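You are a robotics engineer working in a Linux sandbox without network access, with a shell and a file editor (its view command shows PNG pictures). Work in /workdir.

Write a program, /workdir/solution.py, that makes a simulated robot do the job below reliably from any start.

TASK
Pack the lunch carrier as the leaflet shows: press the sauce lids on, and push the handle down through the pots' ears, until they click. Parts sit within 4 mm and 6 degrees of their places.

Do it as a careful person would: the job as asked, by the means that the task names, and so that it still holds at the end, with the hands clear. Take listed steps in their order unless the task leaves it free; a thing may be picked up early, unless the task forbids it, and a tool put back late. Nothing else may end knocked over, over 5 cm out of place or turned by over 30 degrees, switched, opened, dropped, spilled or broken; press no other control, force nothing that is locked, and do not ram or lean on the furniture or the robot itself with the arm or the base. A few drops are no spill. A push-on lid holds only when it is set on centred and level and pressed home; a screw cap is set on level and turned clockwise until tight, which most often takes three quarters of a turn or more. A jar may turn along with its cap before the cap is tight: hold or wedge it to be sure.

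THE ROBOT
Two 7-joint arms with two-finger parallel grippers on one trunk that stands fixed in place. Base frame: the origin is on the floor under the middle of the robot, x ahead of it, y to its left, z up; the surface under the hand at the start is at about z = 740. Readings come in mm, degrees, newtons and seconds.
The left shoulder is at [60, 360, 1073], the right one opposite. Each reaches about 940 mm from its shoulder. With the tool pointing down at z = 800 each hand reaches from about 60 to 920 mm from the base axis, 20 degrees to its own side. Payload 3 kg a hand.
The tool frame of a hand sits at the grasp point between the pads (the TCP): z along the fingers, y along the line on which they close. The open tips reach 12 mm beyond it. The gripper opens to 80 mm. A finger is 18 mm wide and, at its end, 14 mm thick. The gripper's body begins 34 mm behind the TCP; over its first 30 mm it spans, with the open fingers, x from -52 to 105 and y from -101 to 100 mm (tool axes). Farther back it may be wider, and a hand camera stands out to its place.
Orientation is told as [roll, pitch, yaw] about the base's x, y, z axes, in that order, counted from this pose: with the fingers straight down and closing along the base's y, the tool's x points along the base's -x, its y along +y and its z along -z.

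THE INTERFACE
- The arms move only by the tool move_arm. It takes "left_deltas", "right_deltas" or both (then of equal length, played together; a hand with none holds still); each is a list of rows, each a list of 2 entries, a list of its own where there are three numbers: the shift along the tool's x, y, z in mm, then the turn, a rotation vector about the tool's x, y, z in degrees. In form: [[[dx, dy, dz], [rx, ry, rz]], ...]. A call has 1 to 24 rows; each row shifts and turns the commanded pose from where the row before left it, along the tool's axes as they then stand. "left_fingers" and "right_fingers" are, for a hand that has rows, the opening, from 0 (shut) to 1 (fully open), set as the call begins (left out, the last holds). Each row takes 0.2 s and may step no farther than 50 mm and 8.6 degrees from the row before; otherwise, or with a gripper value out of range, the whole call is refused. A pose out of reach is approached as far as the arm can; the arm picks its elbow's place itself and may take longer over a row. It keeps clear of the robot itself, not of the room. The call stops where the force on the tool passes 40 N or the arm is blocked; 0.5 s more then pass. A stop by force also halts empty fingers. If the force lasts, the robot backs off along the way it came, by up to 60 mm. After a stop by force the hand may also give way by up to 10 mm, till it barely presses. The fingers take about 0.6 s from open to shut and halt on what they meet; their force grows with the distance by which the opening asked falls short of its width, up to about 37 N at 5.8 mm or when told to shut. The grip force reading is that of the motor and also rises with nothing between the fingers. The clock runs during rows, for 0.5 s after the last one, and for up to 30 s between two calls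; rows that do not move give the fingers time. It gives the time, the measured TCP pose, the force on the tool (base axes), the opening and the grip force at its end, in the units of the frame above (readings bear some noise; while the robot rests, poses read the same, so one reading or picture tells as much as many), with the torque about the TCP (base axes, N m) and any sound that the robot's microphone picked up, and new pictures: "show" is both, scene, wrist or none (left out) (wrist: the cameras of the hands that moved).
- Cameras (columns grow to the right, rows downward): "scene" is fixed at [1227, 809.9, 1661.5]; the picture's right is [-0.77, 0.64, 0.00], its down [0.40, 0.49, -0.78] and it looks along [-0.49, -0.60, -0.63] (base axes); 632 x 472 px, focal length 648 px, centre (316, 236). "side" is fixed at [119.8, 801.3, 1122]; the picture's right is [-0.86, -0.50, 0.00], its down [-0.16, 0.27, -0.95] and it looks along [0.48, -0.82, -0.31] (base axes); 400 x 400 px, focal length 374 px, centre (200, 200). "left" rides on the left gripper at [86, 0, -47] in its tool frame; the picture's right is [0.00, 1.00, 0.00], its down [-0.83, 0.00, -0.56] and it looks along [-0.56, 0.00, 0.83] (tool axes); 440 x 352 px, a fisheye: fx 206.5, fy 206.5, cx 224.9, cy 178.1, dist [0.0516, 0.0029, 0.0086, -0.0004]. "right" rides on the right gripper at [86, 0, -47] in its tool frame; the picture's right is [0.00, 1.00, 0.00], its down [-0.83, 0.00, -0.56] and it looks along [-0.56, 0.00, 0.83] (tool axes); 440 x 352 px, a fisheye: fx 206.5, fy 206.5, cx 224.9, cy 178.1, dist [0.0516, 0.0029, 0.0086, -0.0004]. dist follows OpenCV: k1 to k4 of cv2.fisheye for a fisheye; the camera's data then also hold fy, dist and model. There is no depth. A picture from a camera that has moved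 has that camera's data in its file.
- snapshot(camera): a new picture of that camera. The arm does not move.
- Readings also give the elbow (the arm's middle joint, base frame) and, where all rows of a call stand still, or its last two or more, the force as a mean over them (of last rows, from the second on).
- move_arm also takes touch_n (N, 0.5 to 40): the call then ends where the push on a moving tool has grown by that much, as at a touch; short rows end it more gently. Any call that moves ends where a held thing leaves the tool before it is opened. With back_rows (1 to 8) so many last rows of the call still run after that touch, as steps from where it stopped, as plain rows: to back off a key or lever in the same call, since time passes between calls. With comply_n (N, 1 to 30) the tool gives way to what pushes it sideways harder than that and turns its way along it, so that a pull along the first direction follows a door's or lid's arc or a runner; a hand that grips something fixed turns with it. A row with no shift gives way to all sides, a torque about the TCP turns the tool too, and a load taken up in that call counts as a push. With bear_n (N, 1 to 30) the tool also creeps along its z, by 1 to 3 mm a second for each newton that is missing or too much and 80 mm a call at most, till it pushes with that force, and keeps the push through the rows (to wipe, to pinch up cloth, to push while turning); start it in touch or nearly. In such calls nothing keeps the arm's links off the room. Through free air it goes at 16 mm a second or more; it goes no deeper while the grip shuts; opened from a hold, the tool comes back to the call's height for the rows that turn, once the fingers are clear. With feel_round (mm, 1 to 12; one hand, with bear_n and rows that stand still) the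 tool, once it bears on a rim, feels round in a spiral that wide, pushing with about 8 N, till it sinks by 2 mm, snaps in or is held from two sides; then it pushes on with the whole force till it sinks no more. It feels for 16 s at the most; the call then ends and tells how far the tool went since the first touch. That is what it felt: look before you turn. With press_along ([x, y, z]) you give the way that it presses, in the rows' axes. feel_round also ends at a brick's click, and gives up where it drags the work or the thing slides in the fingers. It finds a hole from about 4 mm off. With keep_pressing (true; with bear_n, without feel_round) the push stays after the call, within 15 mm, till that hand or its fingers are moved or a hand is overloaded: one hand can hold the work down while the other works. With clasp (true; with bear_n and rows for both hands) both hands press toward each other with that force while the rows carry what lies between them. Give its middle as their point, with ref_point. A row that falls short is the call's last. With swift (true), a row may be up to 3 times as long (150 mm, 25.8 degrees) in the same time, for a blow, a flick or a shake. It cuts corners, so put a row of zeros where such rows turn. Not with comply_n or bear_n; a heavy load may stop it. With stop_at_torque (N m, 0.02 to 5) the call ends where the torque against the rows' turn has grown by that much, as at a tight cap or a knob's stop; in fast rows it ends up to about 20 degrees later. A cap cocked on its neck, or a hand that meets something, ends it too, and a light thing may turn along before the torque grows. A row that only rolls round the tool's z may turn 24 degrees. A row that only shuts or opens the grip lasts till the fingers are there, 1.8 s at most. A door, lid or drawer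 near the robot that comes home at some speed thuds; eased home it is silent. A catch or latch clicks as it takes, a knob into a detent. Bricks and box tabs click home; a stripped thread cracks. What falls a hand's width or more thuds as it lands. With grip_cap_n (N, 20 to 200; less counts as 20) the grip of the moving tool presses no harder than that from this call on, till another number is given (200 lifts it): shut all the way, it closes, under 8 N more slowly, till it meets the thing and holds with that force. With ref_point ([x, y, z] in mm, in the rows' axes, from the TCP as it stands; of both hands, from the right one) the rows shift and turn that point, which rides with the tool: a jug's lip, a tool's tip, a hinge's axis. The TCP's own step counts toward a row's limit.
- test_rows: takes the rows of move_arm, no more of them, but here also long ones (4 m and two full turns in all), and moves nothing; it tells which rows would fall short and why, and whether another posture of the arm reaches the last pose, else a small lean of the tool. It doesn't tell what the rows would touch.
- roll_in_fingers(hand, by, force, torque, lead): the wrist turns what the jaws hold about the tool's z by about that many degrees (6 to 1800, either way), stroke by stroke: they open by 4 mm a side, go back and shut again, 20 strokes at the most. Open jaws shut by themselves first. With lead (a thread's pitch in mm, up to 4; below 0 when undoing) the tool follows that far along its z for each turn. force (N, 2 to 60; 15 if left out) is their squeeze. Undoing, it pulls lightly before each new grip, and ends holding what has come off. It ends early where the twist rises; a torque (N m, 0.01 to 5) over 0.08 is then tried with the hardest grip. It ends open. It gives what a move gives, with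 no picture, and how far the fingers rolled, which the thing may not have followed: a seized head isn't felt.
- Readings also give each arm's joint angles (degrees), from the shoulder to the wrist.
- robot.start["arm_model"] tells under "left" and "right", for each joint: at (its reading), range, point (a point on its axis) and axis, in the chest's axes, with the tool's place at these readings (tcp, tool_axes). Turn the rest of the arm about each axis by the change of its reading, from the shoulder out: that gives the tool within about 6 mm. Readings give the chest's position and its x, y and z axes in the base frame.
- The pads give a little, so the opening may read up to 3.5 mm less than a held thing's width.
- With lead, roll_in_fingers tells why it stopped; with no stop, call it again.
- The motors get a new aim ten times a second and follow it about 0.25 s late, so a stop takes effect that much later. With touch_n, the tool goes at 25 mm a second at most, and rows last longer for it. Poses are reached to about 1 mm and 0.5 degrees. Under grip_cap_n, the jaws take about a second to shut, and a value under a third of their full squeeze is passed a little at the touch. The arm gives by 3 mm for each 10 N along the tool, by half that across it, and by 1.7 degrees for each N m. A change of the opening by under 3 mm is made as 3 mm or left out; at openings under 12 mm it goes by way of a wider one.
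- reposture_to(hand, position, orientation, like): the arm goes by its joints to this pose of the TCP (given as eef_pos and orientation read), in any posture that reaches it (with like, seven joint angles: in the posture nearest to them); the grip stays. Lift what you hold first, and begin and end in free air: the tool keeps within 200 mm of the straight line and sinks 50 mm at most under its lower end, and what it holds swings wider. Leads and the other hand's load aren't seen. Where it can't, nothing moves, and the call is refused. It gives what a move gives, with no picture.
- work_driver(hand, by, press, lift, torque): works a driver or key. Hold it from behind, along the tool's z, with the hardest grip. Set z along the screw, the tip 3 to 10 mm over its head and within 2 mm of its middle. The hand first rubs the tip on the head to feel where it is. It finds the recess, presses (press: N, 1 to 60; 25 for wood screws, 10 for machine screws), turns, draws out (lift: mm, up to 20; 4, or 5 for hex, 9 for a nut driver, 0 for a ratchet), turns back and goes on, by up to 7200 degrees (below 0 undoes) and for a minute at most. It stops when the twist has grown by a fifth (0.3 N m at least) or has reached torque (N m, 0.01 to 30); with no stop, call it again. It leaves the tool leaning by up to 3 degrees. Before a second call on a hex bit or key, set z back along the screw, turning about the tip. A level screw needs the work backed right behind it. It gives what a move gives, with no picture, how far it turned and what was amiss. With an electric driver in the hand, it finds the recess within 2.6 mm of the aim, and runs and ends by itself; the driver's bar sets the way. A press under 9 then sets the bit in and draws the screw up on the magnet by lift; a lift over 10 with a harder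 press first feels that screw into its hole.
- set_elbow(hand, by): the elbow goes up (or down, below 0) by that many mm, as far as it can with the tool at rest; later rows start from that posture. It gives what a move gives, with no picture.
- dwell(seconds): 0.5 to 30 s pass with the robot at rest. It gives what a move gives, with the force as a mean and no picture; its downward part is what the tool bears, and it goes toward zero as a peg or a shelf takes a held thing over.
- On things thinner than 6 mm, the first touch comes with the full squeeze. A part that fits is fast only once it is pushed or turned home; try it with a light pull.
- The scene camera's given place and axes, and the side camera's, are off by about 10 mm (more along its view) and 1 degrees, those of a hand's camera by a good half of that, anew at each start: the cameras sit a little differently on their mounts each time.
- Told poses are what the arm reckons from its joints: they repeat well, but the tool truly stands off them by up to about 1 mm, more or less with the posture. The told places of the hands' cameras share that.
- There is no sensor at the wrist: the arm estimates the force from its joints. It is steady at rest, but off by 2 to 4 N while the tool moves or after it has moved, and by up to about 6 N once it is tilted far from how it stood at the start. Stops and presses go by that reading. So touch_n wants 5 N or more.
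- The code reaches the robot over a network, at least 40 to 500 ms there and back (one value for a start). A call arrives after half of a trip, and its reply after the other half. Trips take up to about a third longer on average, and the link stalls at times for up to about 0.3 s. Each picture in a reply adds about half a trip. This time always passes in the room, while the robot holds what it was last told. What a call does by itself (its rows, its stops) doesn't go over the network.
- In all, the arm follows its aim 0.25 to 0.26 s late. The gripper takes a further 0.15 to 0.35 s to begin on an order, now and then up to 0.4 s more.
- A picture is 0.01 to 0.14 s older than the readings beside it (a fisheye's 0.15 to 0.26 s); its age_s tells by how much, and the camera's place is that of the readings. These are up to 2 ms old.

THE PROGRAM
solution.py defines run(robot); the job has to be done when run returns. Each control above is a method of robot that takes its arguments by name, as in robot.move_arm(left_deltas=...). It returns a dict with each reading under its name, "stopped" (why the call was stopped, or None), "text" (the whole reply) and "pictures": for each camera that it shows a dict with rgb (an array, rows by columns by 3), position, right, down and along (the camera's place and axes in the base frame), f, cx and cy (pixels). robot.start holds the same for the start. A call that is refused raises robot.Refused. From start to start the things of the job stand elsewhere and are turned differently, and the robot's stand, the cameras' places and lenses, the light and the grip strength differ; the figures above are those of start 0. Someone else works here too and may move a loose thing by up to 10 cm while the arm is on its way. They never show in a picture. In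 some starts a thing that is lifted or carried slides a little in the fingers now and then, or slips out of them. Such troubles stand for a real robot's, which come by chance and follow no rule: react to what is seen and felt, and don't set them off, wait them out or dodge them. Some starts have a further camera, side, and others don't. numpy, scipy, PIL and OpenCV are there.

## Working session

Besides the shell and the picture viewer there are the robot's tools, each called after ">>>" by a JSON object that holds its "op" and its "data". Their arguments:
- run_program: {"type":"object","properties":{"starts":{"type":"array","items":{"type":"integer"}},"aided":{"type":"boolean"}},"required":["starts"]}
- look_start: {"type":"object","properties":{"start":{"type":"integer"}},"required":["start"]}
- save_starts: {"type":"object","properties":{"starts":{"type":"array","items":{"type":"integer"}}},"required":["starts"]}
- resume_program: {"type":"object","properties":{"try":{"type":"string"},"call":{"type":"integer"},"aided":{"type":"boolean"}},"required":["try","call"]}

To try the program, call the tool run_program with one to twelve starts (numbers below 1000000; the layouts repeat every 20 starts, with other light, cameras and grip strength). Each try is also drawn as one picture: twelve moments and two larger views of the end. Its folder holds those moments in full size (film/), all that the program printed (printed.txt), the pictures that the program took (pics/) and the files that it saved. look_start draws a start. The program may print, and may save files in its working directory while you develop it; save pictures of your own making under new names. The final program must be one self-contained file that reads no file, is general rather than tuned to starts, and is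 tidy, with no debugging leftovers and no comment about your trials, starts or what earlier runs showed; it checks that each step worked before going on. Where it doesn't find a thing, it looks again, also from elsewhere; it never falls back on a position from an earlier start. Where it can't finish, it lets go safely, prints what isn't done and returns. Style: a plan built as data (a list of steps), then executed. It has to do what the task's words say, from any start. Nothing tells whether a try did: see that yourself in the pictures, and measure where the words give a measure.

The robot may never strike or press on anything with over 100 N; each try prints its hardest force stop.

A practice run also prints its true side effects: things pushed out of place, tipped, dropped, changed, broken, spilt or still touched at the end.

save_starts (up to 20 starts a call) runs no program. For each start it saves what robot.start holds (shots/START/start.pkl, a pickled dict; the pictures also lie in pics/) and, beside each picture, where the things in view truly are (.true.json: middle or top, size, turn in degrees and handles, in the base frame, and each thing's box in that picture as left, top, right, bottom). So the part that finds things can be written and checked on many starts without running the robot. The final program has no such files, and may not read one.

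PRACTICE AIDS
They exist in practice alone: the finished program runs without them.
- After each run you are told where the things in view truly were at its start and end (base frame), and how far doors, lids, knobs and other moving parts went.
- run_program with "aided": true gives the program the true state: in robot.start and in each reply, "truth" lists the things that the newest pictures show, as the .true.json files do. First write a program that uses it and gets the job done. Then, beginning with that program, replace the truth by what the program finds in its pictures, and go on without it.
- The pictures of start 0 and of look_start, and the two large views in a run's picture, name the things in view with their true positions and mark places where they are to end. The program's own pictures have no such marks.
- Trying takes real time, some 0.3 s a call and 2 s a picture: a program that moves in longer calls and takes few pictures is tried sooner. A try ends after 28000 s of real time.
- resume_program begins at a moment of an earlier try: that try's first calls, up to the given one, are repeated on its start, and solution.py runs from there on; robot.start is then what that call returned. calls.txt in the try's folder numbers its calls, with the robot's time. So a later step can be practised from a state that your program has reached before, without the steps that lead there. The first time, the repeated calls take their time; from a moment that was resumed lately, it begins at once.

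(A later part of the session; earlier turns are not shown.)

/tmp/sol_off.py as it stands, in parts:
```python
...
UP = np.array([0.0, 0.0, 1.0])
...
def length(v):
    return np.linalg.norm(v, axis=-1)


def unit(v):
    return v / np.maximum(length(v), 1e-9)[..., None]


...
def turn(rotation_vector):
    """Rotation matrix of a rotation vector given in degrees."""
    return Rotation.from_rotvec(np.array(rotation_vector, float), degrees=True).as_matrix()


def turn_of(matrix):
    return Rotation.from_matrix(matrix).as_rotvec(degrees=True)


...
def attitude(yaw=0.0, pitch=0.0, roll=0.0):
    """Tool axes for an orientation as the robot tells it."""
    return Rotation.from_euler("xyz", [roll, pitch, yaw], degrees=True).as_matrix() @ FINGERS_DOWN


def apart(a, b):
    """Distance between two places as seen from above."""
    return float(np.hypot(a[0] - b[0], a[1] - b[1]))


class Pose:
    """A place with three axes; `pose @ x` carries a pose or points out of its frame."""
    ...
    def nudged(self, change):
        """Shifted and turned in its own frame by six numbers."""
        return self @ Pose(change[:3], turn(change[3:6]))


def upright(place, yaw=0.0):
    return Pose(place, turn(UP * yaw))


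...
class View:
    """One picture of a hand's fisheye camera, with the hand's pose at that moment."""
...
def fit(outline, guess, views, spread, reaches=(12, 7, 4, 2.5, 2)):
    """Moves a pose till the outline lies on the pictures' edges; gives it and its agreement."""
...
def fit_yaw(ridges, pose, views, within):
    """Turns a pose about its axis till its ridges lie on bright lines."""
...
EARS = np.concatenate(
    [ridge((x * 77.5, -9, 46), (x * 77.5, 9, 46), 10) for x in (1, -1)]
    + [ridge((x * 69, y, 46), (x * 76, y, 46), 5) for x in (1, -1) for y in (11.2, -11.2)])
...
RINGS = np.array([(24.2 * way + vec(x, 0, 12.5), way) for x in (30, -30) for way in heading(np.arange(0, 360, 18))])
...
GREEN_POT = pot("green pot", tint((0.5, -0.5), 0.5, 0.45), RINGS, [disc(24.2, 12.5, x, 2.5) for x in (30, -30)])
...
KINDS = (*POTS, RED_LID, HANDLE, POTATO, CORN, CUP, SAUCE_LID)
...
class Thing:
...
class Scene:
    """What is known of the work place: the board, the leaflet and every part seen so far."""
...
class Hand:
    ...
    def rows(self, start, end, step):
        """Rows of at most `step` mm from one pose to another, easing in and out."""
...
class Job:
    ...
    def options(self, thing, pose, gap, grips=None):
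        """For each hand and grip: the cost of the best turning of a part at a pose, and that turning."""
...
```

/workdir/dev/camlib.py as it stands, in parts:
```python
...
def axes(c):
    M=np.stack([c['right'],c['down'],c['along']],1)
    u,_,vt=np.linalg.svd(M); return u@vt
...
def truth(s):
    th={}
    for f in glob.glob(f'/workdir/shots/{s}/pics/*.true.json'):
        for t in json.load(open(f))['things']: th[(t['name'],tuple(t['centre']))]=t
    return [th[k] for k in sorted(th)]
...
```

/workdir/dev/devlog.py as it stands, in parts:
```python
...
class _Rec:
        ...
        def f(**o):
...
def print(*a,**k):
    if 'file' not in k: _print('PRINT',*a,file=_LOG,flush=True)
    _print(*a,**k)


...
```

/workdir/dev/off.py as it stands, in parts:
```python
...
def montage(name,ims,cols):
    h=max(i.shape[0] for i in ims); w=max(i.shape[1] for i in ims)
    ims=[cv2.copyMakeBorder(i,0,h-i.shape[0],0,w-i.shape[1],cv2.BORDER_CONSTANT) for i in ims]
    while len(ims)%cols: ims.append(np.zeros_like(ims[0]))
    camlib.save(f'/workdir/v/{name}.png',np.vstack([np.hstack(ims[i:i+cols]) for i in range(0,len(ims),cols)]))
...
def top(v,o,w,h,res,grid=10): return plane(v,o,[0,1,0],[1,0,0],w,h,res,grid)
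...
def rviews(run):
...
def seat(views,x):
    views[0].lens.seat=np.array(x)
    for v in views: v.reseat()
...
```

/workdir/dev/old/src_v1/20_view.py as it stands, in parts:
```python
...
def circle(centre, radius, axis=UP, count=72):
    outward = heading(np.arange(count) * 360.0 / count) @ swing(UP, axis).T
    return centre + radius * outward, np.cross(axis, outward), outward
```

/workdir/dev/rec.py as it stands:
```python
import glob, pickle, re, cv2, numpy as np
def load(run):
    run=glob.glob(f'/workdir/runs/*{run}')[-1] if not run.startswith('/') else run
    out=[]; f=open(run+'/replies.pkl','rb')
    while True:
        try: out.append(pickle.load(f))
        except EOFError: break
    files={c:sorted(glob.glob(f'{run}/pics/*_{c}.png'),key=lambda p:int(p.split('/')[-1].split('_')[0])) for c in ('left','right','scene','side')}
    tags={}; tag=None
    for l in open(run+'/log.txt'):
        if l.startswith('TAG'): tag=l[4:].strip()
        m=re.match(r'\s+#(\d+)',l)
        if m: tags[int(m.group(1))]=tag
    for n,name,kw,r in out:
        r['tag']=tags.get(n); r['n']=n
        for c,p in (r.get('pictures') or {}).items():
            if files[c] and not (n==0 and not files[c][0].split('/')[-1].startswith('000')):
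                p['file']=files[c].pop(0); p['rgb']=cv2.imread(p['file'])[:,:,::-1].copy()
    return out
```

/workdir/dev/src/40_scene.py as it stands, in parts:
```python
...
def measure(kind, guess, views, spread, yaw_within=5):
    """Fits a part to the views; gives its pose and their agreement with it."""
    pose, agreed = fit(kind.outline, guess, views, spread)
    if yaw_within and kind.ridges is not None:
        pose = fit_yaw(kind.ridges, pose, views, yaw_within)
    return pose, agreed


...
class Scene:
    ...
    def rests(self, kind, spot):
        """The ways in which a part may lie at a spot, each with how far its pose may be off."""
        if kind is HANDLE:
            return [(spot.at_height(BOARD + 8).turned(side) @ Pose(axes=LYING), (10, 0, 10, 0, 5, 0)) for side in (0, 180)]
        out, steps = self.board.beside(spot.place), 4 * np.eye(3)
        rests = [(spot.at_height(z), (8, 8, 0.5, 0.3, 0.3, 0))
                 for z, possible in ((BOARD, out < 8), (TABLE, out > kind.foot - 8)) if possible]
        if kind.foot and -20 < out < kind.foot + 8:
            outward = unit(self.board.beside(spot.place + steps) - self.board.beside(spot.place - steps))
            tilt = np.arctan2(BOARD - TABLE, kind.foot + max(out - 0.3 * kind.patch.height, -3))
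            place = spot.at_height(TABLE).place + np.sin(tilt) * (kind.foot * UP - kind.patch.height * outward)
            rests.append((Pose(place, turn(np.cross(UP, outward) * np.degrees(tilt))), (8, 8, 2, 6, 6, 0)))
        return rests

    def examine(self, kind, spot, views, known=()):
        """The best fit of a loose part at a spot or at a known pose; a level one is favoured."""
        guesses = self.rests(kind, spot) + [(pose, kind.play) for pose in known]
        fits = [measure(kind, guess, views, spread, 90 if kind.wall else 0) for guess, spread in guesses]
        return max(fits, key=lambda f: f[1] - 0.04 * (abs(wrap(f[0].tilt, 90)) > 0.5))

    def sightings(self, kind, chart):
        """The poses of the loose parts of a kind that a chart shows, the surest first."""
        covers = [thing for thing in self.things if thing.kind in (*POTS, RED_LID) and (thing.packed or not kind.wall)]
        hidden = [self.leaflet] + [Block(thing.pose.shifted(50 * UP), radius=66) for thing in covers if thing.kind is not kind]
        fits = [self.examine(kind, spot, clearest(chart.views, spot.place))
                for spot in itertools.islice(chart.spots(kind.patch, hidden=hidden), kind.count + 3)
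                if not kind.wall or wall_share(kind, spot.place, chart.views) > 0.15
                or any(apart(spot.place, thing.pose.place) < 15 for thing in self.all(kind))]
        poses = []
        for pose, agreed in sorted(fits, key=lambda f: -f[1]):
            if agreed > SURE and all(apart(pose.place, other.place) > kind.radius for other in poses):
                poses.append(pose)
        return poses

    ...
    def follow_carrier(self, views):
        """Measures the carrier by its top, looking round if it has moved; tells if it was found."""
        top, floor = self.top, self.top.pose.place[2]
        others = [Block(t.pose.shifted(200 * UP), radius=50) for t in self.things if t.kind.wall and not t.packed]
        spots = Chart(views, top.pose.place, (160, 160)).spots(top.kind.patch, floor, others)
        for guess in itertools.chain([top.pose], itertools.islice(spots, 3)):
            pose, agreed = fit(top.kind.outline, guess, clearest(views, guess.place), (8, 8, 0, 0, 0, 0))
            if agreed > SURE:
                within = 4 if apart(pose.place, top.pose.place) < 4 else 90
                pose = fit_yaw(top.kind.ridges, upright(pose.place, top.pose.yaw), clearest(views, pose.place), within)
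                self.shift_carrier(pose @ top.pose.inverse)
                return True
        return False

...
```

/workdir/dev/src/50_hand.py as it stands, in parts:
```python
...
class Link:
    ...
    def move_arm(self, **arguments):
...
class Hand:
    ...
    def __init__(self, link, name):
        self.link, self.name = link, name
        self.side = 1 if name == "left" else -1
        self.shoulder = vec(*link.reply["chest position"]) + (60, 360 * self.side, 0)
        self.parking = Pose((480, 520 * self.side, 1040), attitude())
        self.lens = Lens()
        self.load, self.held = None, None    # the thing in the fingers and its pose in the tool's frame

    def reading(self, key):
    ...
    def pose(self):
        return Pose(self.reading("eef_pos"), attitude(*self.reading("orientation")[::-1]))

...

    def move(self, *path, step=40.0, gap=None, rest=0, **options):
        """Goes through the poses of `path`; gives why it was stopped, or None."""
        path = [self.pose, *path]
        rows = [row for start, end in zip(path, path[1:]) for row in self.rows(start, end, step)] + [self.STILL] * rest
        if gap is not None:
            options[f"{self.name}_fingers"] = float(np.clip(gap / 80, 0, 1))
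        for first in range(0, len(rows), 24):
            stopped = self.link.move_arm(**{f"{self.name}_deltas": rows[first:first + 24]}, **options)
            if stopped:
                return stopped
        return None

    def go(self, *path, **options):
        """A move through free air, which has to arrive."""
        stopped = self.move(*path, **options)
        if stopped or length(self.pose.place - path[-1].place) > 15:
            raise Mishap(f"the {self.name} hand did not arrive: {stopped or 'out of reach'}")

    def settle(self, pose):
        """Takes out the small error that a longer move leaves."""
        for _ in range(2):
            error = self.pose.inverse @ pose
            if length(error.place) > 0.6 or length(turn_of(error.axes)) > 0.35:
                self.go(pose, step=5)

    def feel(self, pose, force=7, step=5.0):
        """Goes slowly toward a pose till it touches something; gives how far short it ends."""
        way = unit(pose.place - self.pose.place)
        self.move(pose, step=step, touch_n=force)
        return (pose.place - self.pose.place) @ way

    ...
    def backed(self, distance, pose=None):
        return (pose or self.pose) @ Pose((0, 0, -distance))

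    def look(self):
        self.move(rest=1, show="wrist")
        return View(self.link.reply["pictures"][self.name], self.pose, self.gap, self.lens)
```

View /workdir/v/a.png

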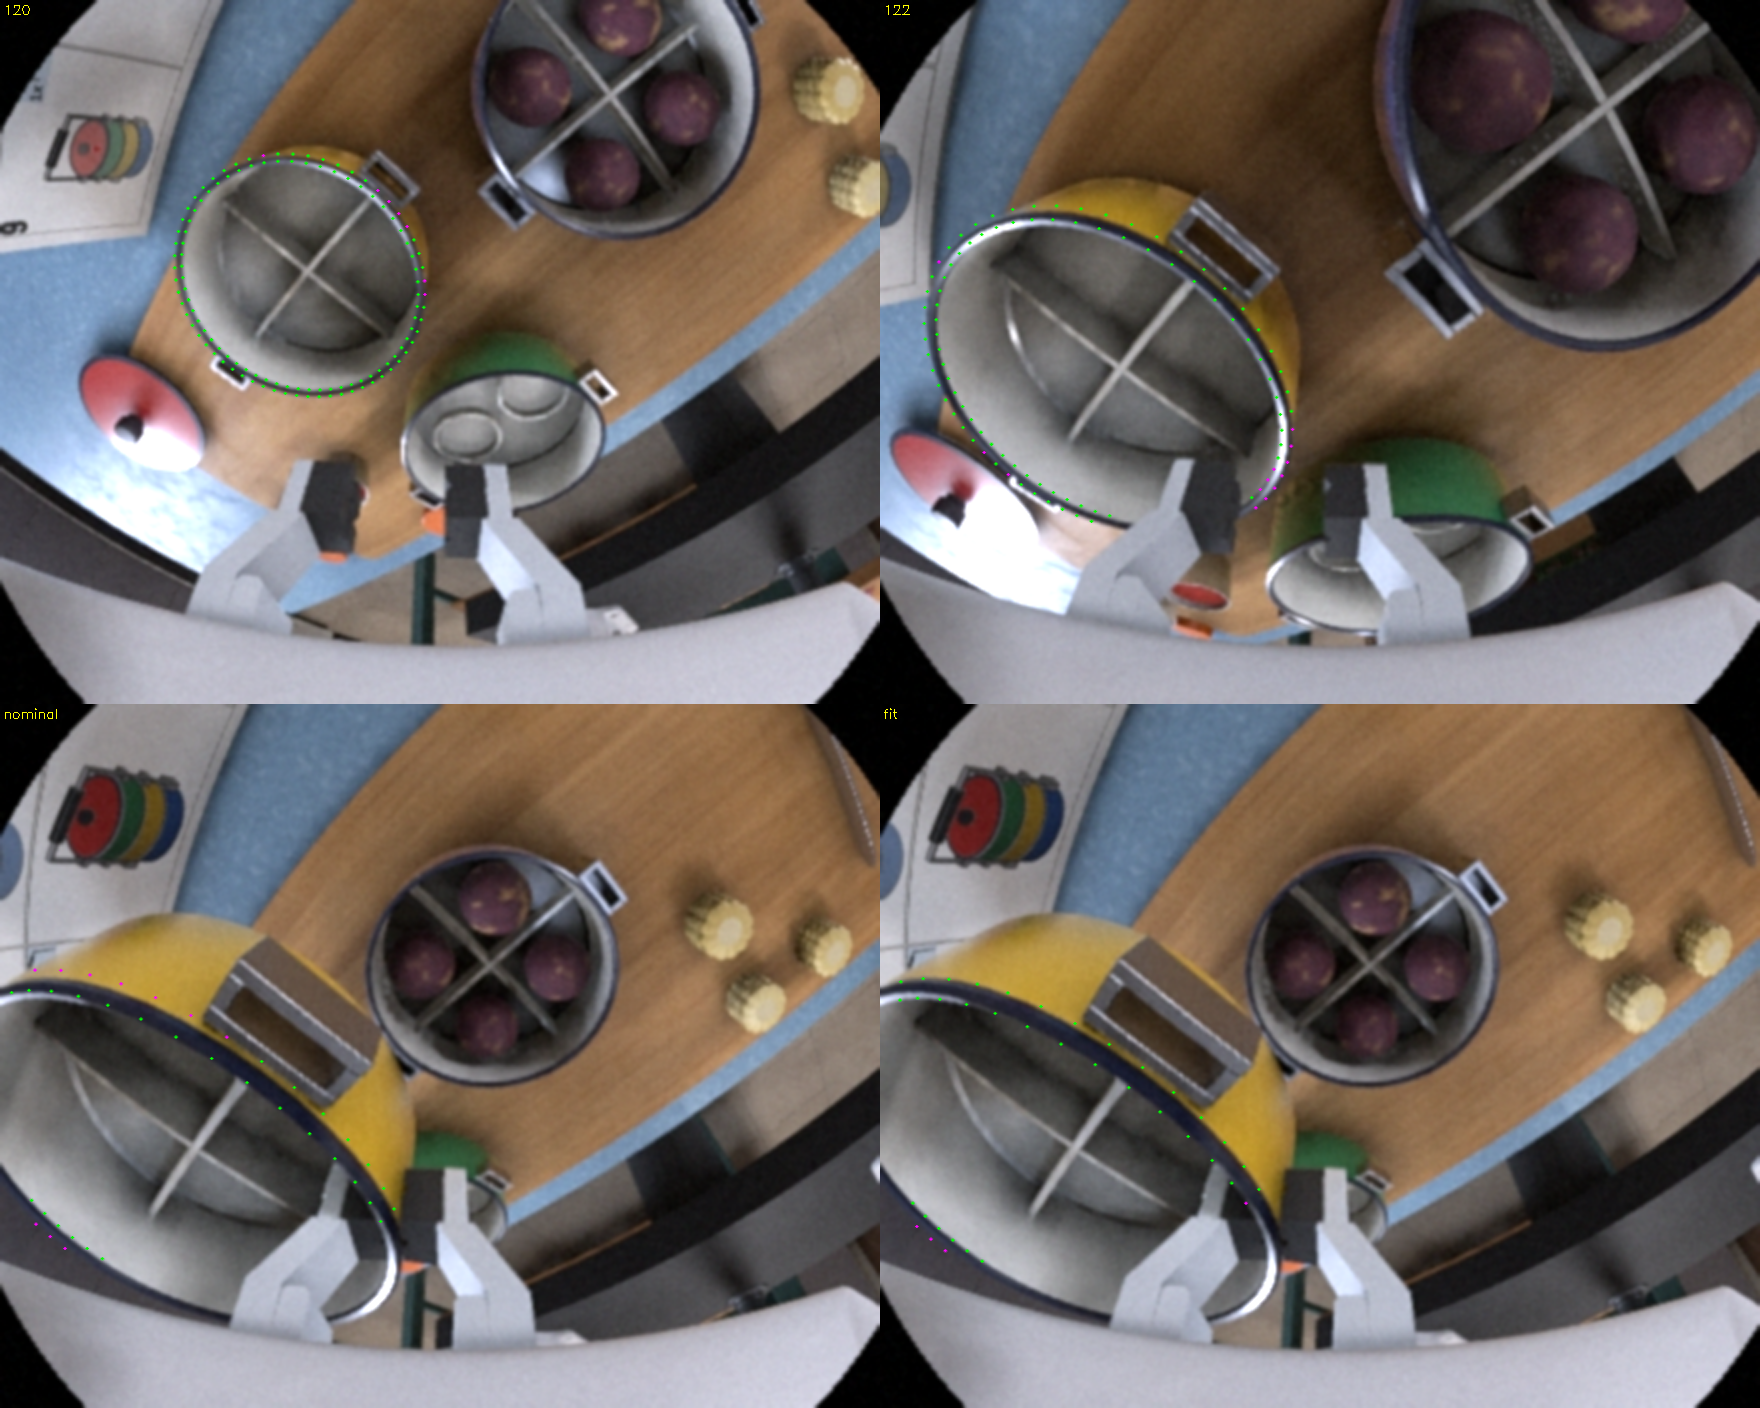

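```bash
cd /workdir/dev; cat > t_err.py <<'E'
from off import *
R=rec.load(sys.argv[1])
def hp(r,h): ro,pi,ya=r[h+'_orientation']; return Pose(r[h+'_eef_pos'],attitude(ya,pi,ro))
for h in ('right','left'):
    prev=R[0][3]; rows=[]
    for n,name,kw,r in R[1:]:
        if h+'_deltas' in kw:
            p=hp(prev,h); p0=p
            for s,t in kw[h+'_deltas']: p=p@Pose(s,turn(t))
            m=hp(r,h); d=length(p.place-p0.place)
            ok=not r['stopped'] and 'bear_n' not in kw
            rows.append((n,ok,d,len(kw[h+'_deltas']),'touch_n' in kw,*(m.place-p.place),*turn_of(m.axes@p.axes.T),*(p.place-p0.place)))
        prev=r
    A=np.array(rows,float)
    for lab,sel in (('still',A[:,2]<1e-6),('<2',(A[:,2]>1e-6)&(A[:,2]<2)),('2-30',(A[:,2]>2)&(A[:,2]<30)&(A[:,4]==0)),('feel',(A[:,4]==1)),('>30',(A[:,2]>30)&(A[:,4]==0))):
        s=sel&(A[:,1]==1); print(h,lab,s.sum(),'mean',A[s,5:11].mean(0),'sd',A[s,5:11].std(0))
    M=A[(A[:,2]>1e-6)]; ok=(M[1:,1]==1)&(M[:-1,1]==1)
    print(' lag1',[round(np.corrcoef(M[1:,k][ok],M[:-1,k][ok])[0,1],2) for k in range(5,11)])
    s=(M[:,2]<2)&(M[:,1]==1); print(' small: resid vs cmd slope',[round(np.polyfit(M[s,11+k],M[s,5+k],1)[0],2) for k in range(3)])
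    # cumulative
    c=np.zeros(6); C=[]
    for a in A[:150]:
        c=c+a[5:11] if a[1] else np.zeros(6); C.append(c)
    print(' cumulative sd',np.std(C,0))
E
python3 t_err.py 014_start0
```

```text
right still 186 mean [-0.01  0.02 -0.   -0.01 -0.   -0.01] sd [0.16 0.25 0.27 0.09 0.09 0.09]
right <2 93 mean [ 0.07 -0.08  0.02  0.03  0.01 -0.04] sd [0.41 0.4  0.46 0.2  0.16 0.2 ]
right 2-30 105 mean [-0.11  0.07 -0.06 -0.03 -0.03  0.  ] sd [0.43 0.49 0.44 0.16 0.18 0.17]
right feel 54 mean [ 0.2   0.17  0.28  0.04 -0.02  0.03] sd [0.73 0.57 0.76 0.16 0.17 0.15]
right >30 212 mean [-0.1  -0.01 -0.08 -0.01  0.02  0.01] sd [0.6  0.51 0.61 0.17 0.17 0.16]
 lag1 [np.float64(-0.21), np.float64(-0.22), np.float64(-0.28), np.float64(-0.31), np.float64(-0.31), np.float64(-0.27)]
 small: resid vs cmd slope [np.float64(0.47), np.float64(0.25), np.float64(0.59)]
 cumulative sd [0.51 0.5  0.62 0.14 0.14 0.17]
left still 72 mean [-0.01 -0.05 -0.09  0.02  0.01  0.  ] sd [0.18 0.32 0.45 0.08 0.07 0.12]
left <2 17 mean [-0.05  0.11 -0.07 -0.02  0.01  0.  ] sd [0.32 0.4  0.57 0.21 0.19 0.16]
left 2-30 17 mean [-0.06 -0.07 -0.08  0.05 -0.01  0.01] sd [0.52 0.28 0.57 0.13 0.17 0.17]
left feel 9 mean [ 0.2  -0.13  0.77  0.1   0.06 -0.06] sd [0.38 0.45 0.92 0.21 0.18 0.17]
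left >30 85 mean [ 0.08  0.19 -0.35 -0.03 -0.01  0.  ] sd [0.7  0.53 2.06 0.18 0.19 0.17]
 lag1 [np.float64(-0.28), np.float64(-0.18), np.float64(0.04), np.float64(-0.31), np.float64(-0.07), np.float64(-0.24)]
 small: resid vs cmd slope [np.float64(0.4), np.float64(-0.05), np.float64(0.5)]
 cumulative sd [1.43 1.02 6.2  0.25 0.27 0.19]
```

```bash
cd /workdir/runs/014_start0; awk '/STATE 312/,/STATE 347/' log.txt | cut -c1-250; tail -c 600 calls.txt | head -3; python3 - <<'E'
import sys; sys.path.insert(0,'/workdir/dev')
import camlib
for t in camlib.truth(0): print(t)
E
```

```text
STATE 312
TAG take left cost 35 sauce lid[492.1 397.5 742. ]y0.1t11.3 pick [492.  400.  754.6]rpy[  0. -11. -90.] put [637.8 -22.4 879. ]rpy[  0.   0. -87.]
   #313 l t612 n16  {'fingers': 0.76} [493.5, 400.8, 883.2] [0.3, -11.2, -90.0] F [-1.9, -0.1, 2.1] g 60.5 0.1
   #314 l t613 n1  {'show': 'wrist'} [493.8, 400.5, 883.0] [0.3, -11.1, -90.0] F [-1.6, 0.7, 2.2] g 60.5 0.1
   #315 l t616 n6   [490.5, 402.2, 795.5] [0.3, -7.1, -90.1] F [-1.0, 1.3, 2.2] g 60.5 0.1
   #316 l t617 n1  {'show': 'wrist'} [490.4, 402.3, 795.7] [0.3, -7.1, -90.0] F [-0.9, 1.6, 2.2] g 60.5 0.1
   #317 l t618 n1   [491.7, 401.1, 776.0] [0.2, -9.6, -90.1] F [0.0, 1.0, 0.3] g 60.5 0.1
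   #318 l t619 n1   [490.8, 402.1, 774.3] [0.6, -9.9, -90.1] F [0.4, 0.4, 0.9] g 60.5 0.0
   #319 l t620 n1   [490.7, 402.1, 775.2] [0.6, -9.9, -90.1] F [0.2, 0.9, 0.9] g 60.5 0.1
   #320 l t622 n8  {'touch_n': 7} [491.1, 397.2, 755.6] [-0.2, -10.0, -89.8] F [-1.3, 1.9, -0.1] g 60.5 0.0
   #321 l t625 n5  {'grip_cap_n': 20.0, 'fingers': 0.0} [491.1, 397.2, 755.6] [-0.2, -10.0, -89.8] F [-1.3, 2.0, 0.0] g 50.2 17.6
   #322 l t627 n6   [490.7, 397.1, 780.3] [-0.2, -10.0, -89.8] F [-0.5, 0.6, 0.6] g 50.2 18.0
TOOK True sauce lid[491.2 395.9 742.8]y-90.0t9.9
TAG set sauce lid
   #323 l t631 n16   [603.1, -57.8, 980.4] [-0.2, -0.2, -87.0] F [-1.3, 1.6, -0.9] g 50.2 17.3
   #324 l t632 n1  {'show': 'wrist'} [603.2, -58.0, 980.2] [-0.2, -0.2, -87.0] F [-1.2, 0.6, 0.0] g 50.2 17.4
HOLD sauce lid shift(tool) [ 0.2 -0.8 -0.9] rot [-1.8 -0.4 -0. ] agree 0.72 used False
FOLLOW True green pot[638.9 -52.  837.7]y92.5t0.0 moved [ 0.1 -0.7] -0.0 agree 0.71
   #325 l t634 n2   [639.1, -24.5, 923.9] [-0.6, 0.0, -87.5] F [-0.3, 2.4, -0.1] g 50.2 17.6
   #326 l t635 n2   [637.6, -24.0, 899.3] [-0.2, -0.2, -87.6] F [0.1, 1.7, 1.7] g 50.2 17.7
   #327 l t636 n1   [638.5, -24.2, 899.6] [-0.6, 0.1, -87.1] F [-0.4, 2.6, 0.9] g 50.2 17.7
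   #328 l t637 n1   [638.3, -24.1, 898.2] [-1.0, -0.3, -87.1] F [-0.2, 1.9, 0.8] g 50.2 17.3
   #329 l t640 n9  {'touch_n': 7} [639.1, -24.6, 882.3] [-0.2, -0.2, -87.6] F [0.1, 1.8, 1.7] g 50.2 17.9 stopped in row 9 (left hand): the force on the tool changed by as much as was asked; the commanded pose now lies on the row's line, as far along
LOWER short 3.3 end [638.  -23.2 866.2]y-87.5t0.0 is [639.  -23.7 869.5]y-87.8t0.3
   #330 l t642 n4   [601.7, -58.7, 978.3] [-0.5, 0.1, -87.0] F [0.1, 0.9, -2.1] g 50.2 17.4
   #331 l t643 n1  {'show': 'wrist'} [601.7, -59.7, 978.4] [-0.5, 0.0, -87.0] F [0.6, 1.9, -1.2] g 50.2 17.5
HOLD sauce lid shift(tool) [ 0.3 -1.  -0.8] rot [-1.7  0.2 -0. ] agree 0.64 used False
FOLLOW True green pot[638.9 -51.9 837.7]y92.8t0.0 moved [-0.   0.1] 0.2 agree 0.72
   #332 l t644 n2   [638.0, -24.7, 924.9] [-0.4, -0.3, -87.4] F [-1.7, 1.1, 0.1] g 50.2 17.4
   #333 l t645 n2   [639.6, -23.8, 898.7] [-0.7, 0.0, -87.0] F [-0.4, 1.7, 1.8] g 50.2 17.6
   #334 l t646 n1   [637.7, -23.6, 898.7] [-0.4, -0.3, -87.0] F [-1.1, 1.0, 1.0] g 50.2 18.1
   #335 l t648 n1   [638.6, -24.2, 899.5] [-0.4, -0.3, -87.0] F [-2.0, 1.4, 0.6] g 50.2 17.6
   #336 l t650 n9  {'touch_n': 7} [638.8, -24.2, 878.3] [-0.3, 0.2, -87.3] F [-2.1, 3.1, 4.2] g 50.2 17.0
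LOWER short -0.7 end [638.2 -23.2 866.2]y-87.2t0.0 is [638.7 -23.2 865.5]y-87.5t0.4
   #337 l t652 n5  {'fingers': 0.68} [638.3, -23.9, 876.4] [-0.7, 0.5, -87.3] F [-0.7, 2.3, 0.4] g 54.3 0.1
   #338 l t655 n6   [638.5, -24.2, 921.6] [-0.7, 0.5, -87.3] F [-2.2, 2.4, 0.3] g 54.3 0.0
TAG inspect sauce lid
   #339 l t656 n1  {'show': 'wrist'} [638.5, -24.3, 921.4] [-0.7, 0.5, -87.3] F [-2.2, 2.5, 0.2] g 54.3 0.2
   #340 l t658 n6   [638.5, -24.2, 1002.3] [0.1, -0.2, -87.3] F [-0.8, 2.3, -0.6] g 54.3 0.0
   #341 l t659 n1  {'show': 'wrist'} [638.5, -24.1, 1001.8] [0.1, -0.2, -87.3] F [-0.9, 2.3, -0.6] g 54.3 0.0
FOLLOW True green pot[638.9 -51.6 837.7]y92.0t0.0 moved [-0.   0.3] -0.8 agree 0.72
CHECK sauce lid err [ 0.4 -1.1 -0.9]y-0.0t0.8 agree 0.79
   #342 l t661 n2  {'fingers': 0.0} [637.6, -23.0, 932.5] [-0.1, 0.1, -87.8] F [-1.3, 3.0, 1.6] g 24.8 0.0
   #343 l t663 n6   [637.7, -24.1, 894.7] [0.1, -0.1, -88.1] F [-1.0, 1.3, 1.1] g 0.0 25.8
   #344 l t664 n1   [637.5, -23.2, 896.2] [0.2, -0.1, -88.1] F [-1.4, 1.7, 1.0] g 0.0 24.8
   #345 l t665 n1   [637.3, -23.0, 893.9] [-0.3, 0.2, -88.1] F [-1.9, 0.9, 0.4] g 0.0 25.9
TAG press
   #346 l t668 n10  {'bear_n': 24} [638.9, -23.8, 886.8] [0.2, 0.1, -88.2] F [-7.2, 6.4, 24.3] g 0.0 26.0 heard: snap
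PRESS True z 886.8
   #347 l t670 n7   [637.5, -23.0, 924.3] [-0.2, -0.1, -87.7] F [-0.1, 2.1, -0.2] g 0.0 26.0
STATE 347
e_arm
864 1943.5 s move_arm
865 1944.8 s move_arm
{'name': 'blue carrier pot', 'centre': [640.0, -50.0, 773.0], 'size': [158.0, 132.0, 50.0], 'yaw': -90.0, 'tilt': 0, 'foot_top_z': [748.0, 798.0], 'box': [18, 127, 85, 200]}
{'name': 'boiled potato', 'centre': [468.0, -329.0, 764.0], 'size': [38.0, 39.0, 33.0], 'yaw': 87.0, 'tilt': 0, 'foot_top_z': [748.0, 781.0]}
{'name': 'boiled potato', 'centre': [647.0, -175.0, 764.0], 'size': [38.0, 39.0, 33.0], 'yaw': 10.0, 'tilt': 0, 'foot_top_z': [748.0, 781.0], 'box': [11, 159, 22, 176]}
{'name': 'boiled potato', 'centre': [747.0, -167.0, 764.0], 'size': [38.0, 39.0, 33.0], 'yaw': 87.0, 'tilt': 0, 'foot_top_z': [748.0, 781.0], 'box': [31, 194, 46, 209]}
{'name': 'boiled potato', 'centre': [821.0, -339.0, 756.0], 'size': [38.0, 39.0, 33.0], 'yaw': 177.0, 'tilt': 180, 'foot_top_z': [740.0, 773.0], 'box': [10, 209, 23, 223]}
{'name': 'chilli sauce cup', 'centre': [560.0, 260.0, 762.0], 'size': [46.0, 46.0, 28.0], 'yaw': -90.0, 'tilt': 0, 'foot_top_z': [748.0, 776.0], 'box': [179, 99, 212, 132]}
{'name': 'chilli sauce cup', 'centre': [560.0, 335.0, 762.0], 'size': [46.0, 46.0, 28.0], 'yaw': -90.0, 'tilt': 0, 'foot_top_z': [748.0, 776.0], 'box': [232, 99, 264, 132]}
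{'name': 'corn cob slice', 'centre': [488.0, -243.0, 761.0], 'size': [38.0, 38.0, 26.0], 'yaw': -90.0, 'tilt': 0, 'foot_top_z': [748.0, 774.0], 'box': [-26, 93, -11, 117]}
{'name': 'corn cob slice', 'centre': [488.0, -175.0, 761.0], 'size': [38.0, 38.0, 26.0], 'yaw': -90.0, 'tilt': 0, 'foot_top_z': [748.0, 774.0], 'box': [-20, 87, 5, 115]}
{'name': 'corn cob slice', 'centre': [560.0, -175.0, 761.0], 'size': [38.0, 38.0, 26.0], 'yaw': -90.0, 'tilt': 0, 'foot_top_z': [748.0, 774.0], 'box': [-7, 121, 15, 145]}
{'name': 'corn cob slice', 'centre': [738.0, -222.0, 761.0], 'size': [38.0, 38.0, 26.0], 'yaw': 3.0, 'tilt': 0, 'foot_top_z': [748.0, 774.0], 'box': [17, 189, 33, 206]}
{'name': 'green carrier pot', 'centre': [522.0, 125.0, 773.0], 'size': [158.0, 132.0, 50.0], 'yaw': -90.0, 'tilt': 0, 'foot_top_z': [748.0, 798.0], 'box': [52, 43, 161, 147]}
{'name': 'red carrier lid', 'centre': [727.0, 352.0, 763.0], 'size': [132.0, 132.0, 31.0], 'yaw': 135.0, 'tilt': 0, 'foot_top_z': [748.0, 779.0], 'box': [216, 168, 284, 221]}
{'name': 'sauce cup lid', 'centre': [449.0, 247.0, 752.0], 'size': [51.0, 51.0, 9.0], 'yaw': -78.0, 'tilt': 0, 'foot_top_z': [748.0, 757.0], 'box': [164, 18, 205, 57]}
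{'name': 'sauce cup lid', 'centre': [492.0, 397.0, 749.0], 'size': [51.0, 51.0, 9.0], 'yaw': 92.0, 'tilt': 10, 'foot_top_z': [740.0, 758.0], 'box': [271, 51, 308, 88]}
{'name': 'yellow carrier pot', 'centre': [683.0, 125.0, 773.0], 'size': [158.0, 132.0, 50.0], 'yaw': -90.0, 'tilt': 0, 'foot_top_z': [748.0, 798.0], 'box': [87, 146, 170, 220]}
```

```bash
cd /workdir/dev; cat >> off.py <<'E'
def load(run,state=None):
    T,V=rviews(run); fs=sorted(glob.glob(f'/workdir/runs/{run}/state_*.pkl'),key=lambda f:int(f.split('_')[-1][:-4]))
    st=pickle.load(open(fs[0],'rb'))
    for h,(a,b) in zip(('right','left'),st['lens']): V[h][0].lens.gain=b; seat(V[h],a)
    return {v.n:v for h in V for v in V[h] if v.n}
def scene_at(run,n):
    fs=sorted(glob.glob(f'/workdir/runs/{run}/state_*.pkl'),key=lambda f:int(f.split('_')[-1][:-4]))
    st=pickle.load(open([f for f in fs if int(f.split('_')[-1][:-4])<=n][-1],'rb')); K={k.name:k for k in KINDS}
    s=Scene(Pose(),Pose()); s.board.top,s.leaflet.top=(Pose(*b) for b in st['blocks'])
    s.things=[Thing(K[n],Pose(p,a),k) for n,p,a,k in st['things']]; return s
E
cat > t_y.py <<'E'
from off import *
A=load('014_start0'); ims=[]
for n in sorted(A):
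    v=A[n]
    if 240<n<385 and v.tag.startswith(('set','insp')):
        p,a=fit(GREEN_POT.outline,upright((639,-51.5,837.7),90),[v],(8,8,0,0,0,0))
        if n>350: p=upright((639,-52,837.7),90)
        print(n,v.tag,p.place,round(a,2),[round(fit_yaw(r,upright(p.place,90),[v],8).yaw,1) for r in (EARS,RINGS,GREEN_POT.ridges)])
        im=top(v,p.place+46*UP,190,60,.33,0); cv2.putText(im,str(n),(3,16),0,.55,(255,255,0),2)
        for r in EARS: q=(upright(p.place,90)@r[0]-p.place); cv2.circle(im,(int((q[1]+95)/.33),int((q[0]+30)/.33)),1,(0,255,0),-1)
        ims.append(im)
montage('a',ims,3)
E
python3 t_y.py
```

```text
243 inspect green pot [638.64 -51.77 837.7 ] 0.59 [92.0, 91.7, 92.0]
245 inspect green pot [639.18 -51.49 837.7 ] 0.87 [91.5, 92.2, 91.7]
256 set sauce cup [639.18 -51.6  837.7 ] 0.72 [93.5, 92.0, 92.2]
263 inspect sauce cup [639.06 -50.63 837.7 ] 0.54 [92.0, 92.0, 92.0]
265 inspect sauce cup [638.74 -51.4  837.7 ] 0.82 [92.0, 91.7, 92.0]
277 set sauce cup [639.06 -51.53 837.7 ] 0.8 [92.0, 92.5, 92.2]
284 inspect sauce cup [639.04 -51.38 837.7 ] 0.63 [91.7, 92.5, 92.0]
286 inspect sauce cup [638.73 -51.44 837.7 ] 0.85 [92.2, 96.0, 92.2]
298 set sauce lid [638.77 -51.29 837.7 ] 0.74 [89.0, 82.0, 82.0]
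306 inspect sauce lid [638.76 -51.21 837.7 ] 0.81 [92.0, 82.0, 92.0]
308 inspect sauce lid [638.89 -51.34 837.7 ] 0.88 [92.0, 82.0, 92.0]
324 set sauce lid [638.94 -51.87 837.7 ] 0.68 [92.2, 93.8, 92.5]
331 set sauce lid [638.93 -51.77 837.7 ] 0.68 [92.5, 97.0, 92.5]
339 inspect sauce lid [638.91 -51.04 837.7 ] 0.56 [92.0, 91.2, 92.0]
341 inspect sauce lid [638.91 -51.6  837.7 ] 0.85 [92.0, 82.0, 92.2]
357 set red lid [639.  -52.  837.7] 0.66 [97.2, 86.7, 97.0]
363 inspect red lid [639.  -52.  837.7] 0.23 [92.2, 93.8, 92.2]
365 inspect red lid [639.  -52.  837.7] 0.73 [92.2, 89.0, 92.2]
376 set handle [639.  -52.  837.7] 0.55 [91.7, 98.0, 91.7]
382 set handle [639.  -52.  837.7] 0.55 [96.5, 98.0, 96.5]
```

View /workdir/v/a.png

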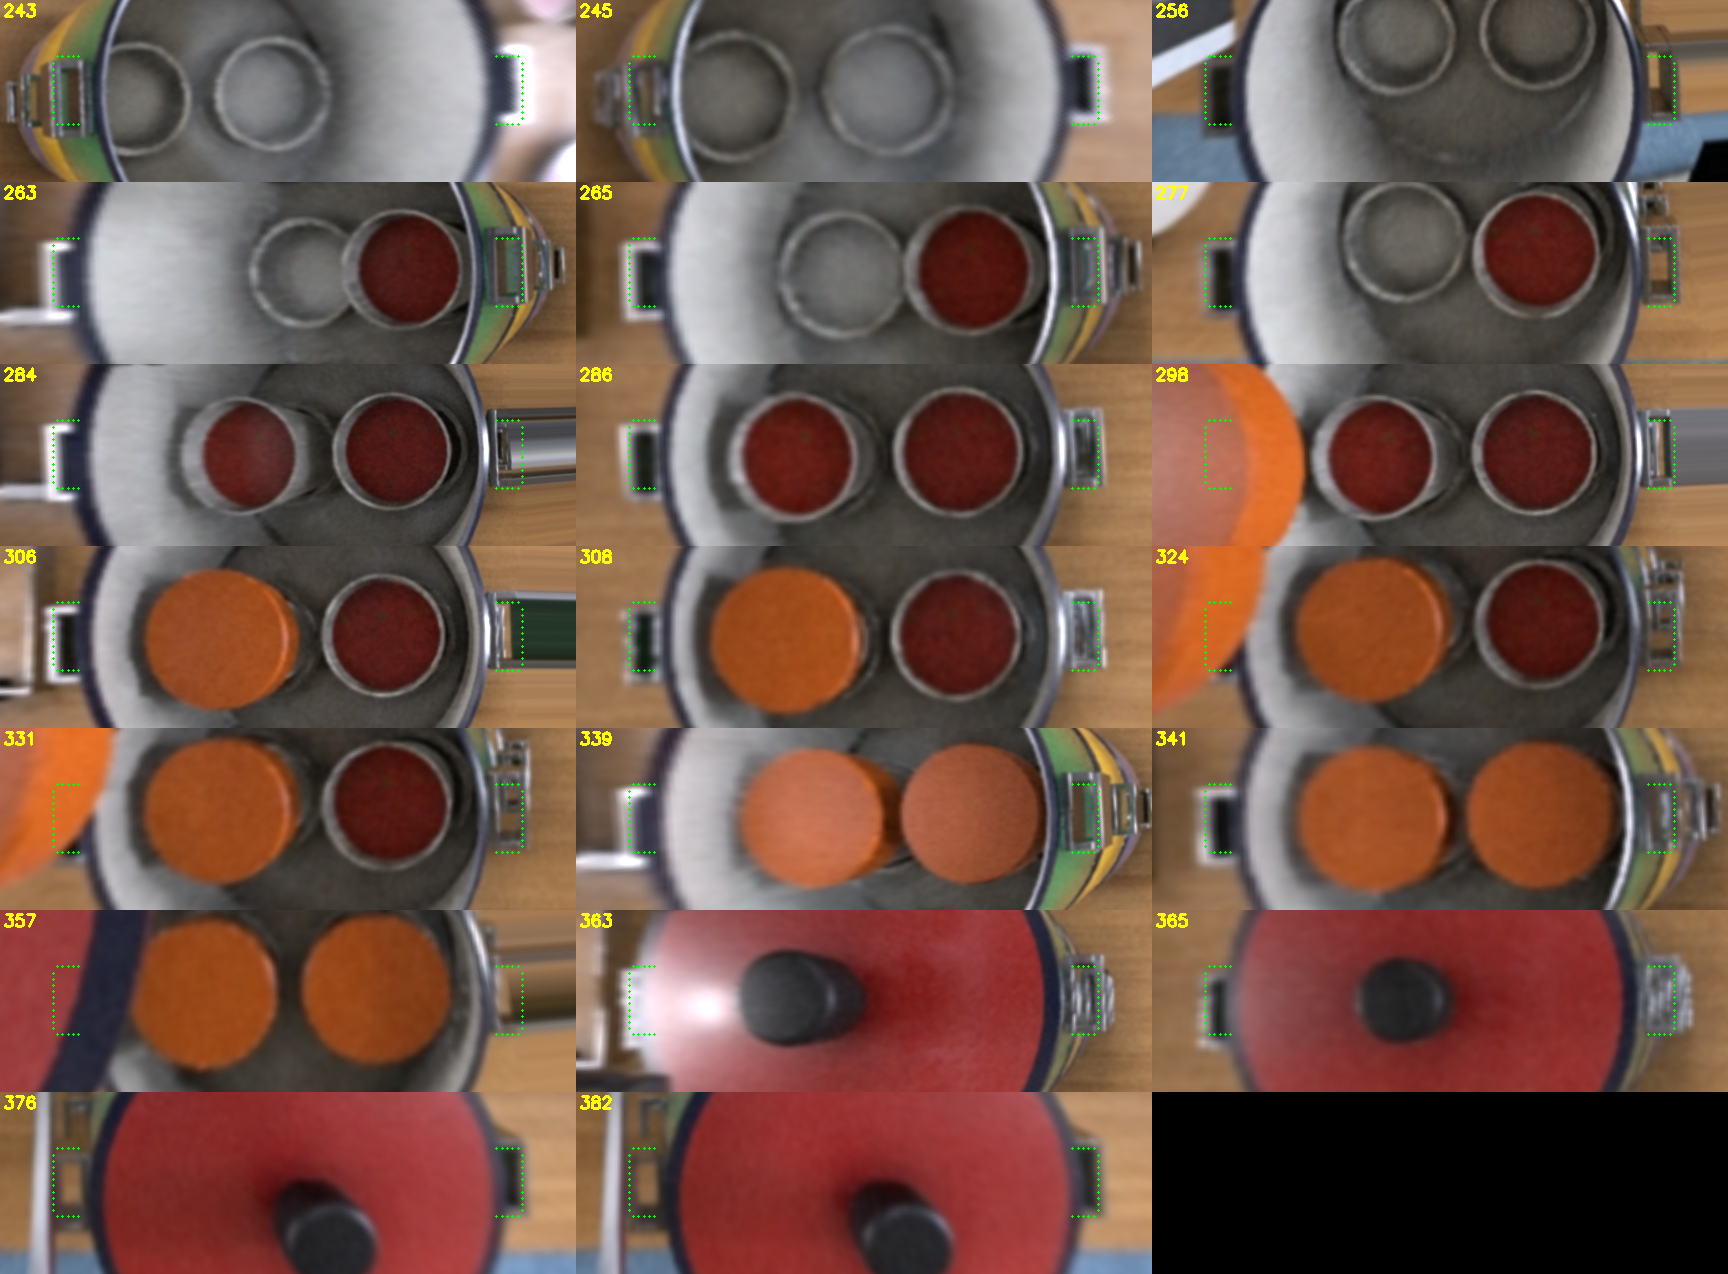

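```bash
cd /workdir/dev; grep -m1 -o "stopped in row.*" ../runs/014_start0/log.txt; python3 - <<'E'
import rec
R=rec.load('014_start0')
print([r['text'].split('\n')[0] for n,_,_,r in R if n==380]); print([r['text'] for n,_,_,r in R if n==380][0][-900:])
E
python3 - <<'E'
p='/workdir/dev/src/50_hand.py'; s=open(p).read()
s=s.replace("""        self.load, self.held = None, None    # the thing in the fingers and its pose in the tool's frame
""","""        self.aim = self.pose                 # the commanded pose, from which the next rows count
        self.load, self.held = None, None    # the thing in the fingers and its pose in the tool's frame
""")
a=s.index("    def move(self, *path"); b=s.index("    def go(self")
s=s[:a]+'''    def move(self, *path, step=40.0, gap=None, rest=0, **options):
        """Goes through the poses of `path`; gives why it was stopped, or None."""
        path, stopped = [self.aim, *path], None
        rows = [row for start, end in zip(path, path[1:]) for row in self.rows(start, end, step)] + [self.STILL] * rest
        if gap is not None:
            options[f"{self.name}_fingers"] = float(np.clip(gap / 80, 0, 1))
        while rows and not stopped:
            stopped = self.link.move_arm(**{f"{self.name}_deltas": rows[:24]}, **options)
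            rows = rows[24:]
        off = path[-1].inverse @ self.pose
        strayed = stopped or length(off.place) > 2.5 or length(turn_of(off.axes)) > 1.5
        self.aim = path[-1].nudged(np.append(off.place, turn_of(off.axes)) * (1 if strayed else 0.15))
        return stopped

'''+s[b:]
a=s.index("    def settle(self"); b=s.index("    def feel(self")
s=s[:a]+s[b:]
s=s.replace("""        way = unit(pose.place - self.pose.place)
        self.move(pose""","""        way = unit(pose.place - self.aim.place)
        self.move(pose""")
s=s.replace("return (pose or self.pose) @ Pose((0, 0, -distance))","return (pose or self.aim) @ Pose((0, 0, -distance))")
s=s.replace('''    def look(self):
        self.move(rest=1, show="wrist")
        return View(self.link.reply["pictures"][self.name], self.pose, self.gap, self.lens)''','''    def look(self):
        self.move(rest=1, show="wrist")
        return View(self.link.reply["pictures"][self.name], self.pose, self.gap, self.lens)''')
open(p,'w').write(s)

p='/workdir/dev/src/40_scene.py'; s=open(p).read()
a=s.index("    def examine(self"); b=s.index("    def sightings(self")
s=s[:a]+'''    def examine(self, kind, spot, views, known=()):
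        """The best fit of a loose part at a spot or near a known pose; the less is left open, the likelier."""
        guesses = self.rests(kind, spot) + [(pose, kind.play) for pose in known]
        fits = [measure(kind, guess, views, spread, 90 if kind.wall else 0) for guess, spread in guesses]
        return fits[np.argmax([agreed - 0.02 * spread[2] ** 1.5 for (_, agreed), (_, spread) in zip(fits, guesses)])]

'''+s[b:]
s=s.replace("""                within = 4 if apart(pose.place, top.pose.place) < 4 else 90
""","""                within = 0 if len(views) < 2 else 4 if apart(pose.place, top.pose.place) < 3 else 90
""")
s=s.replace("(10, 0, 10, 0, 5, 0)) for side in (0, 180)]","(10, 0, 10, 0, 5, 0)) for side in (0, 180)]")
open(p,'w').write(s)
E
```

```text
stopped in row 9 (left hand): the force on the tool changed by as much as was asked; the commanded pose now lies on the row's line, as far along as th
['t: 742.6']
s: [480.2, 520.6, 1038.4]
left_orientation: [-0.3, 0.0, -0.3]
left_force: [-0.2, 1.5, -0.3]
left_torque: [-0.09, -0.07, 0.01]
left_finger_gap: 28.6
left_grasp_force: 0.1
left_joint angles: [-31.5, -14.7, 10.3, 139.7, 3.5, 55.0, -23.9]
left_elbow: [66.0, 347.0, 1399.0]
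right_eef_pos: [633.5, -126.2, 987.4]
right_orientation: [-0.5, -56.1, 3.2]
right_force: [0.4, -0.7, 3.5]
right_torque: [-0.16, 0.02, 0.08]
right_finger_gap: 2.4
right_grasp_force: 37.3
right_joint angles: [-42.9, 23.6, 67.3, 128.0, -122.3, 33.7, 118.5]
right_elbow: [225.9, -410.0, 1350.0]
right joints allow a turn about the tool's z of: [40.0, -340.0]
chest position: [-0.2, 0.2, 1073.1]
chest axes: [[1.0, 0.0, 0.0001], [0.0, 1.0, -0.0001], [-0.0001, 0.0001, 1.0]]
stopped in row 24 (right hand): the force on the tool changed by as much as was asked; the commanded pose now lies on the row's line, as far along as the tool got
```

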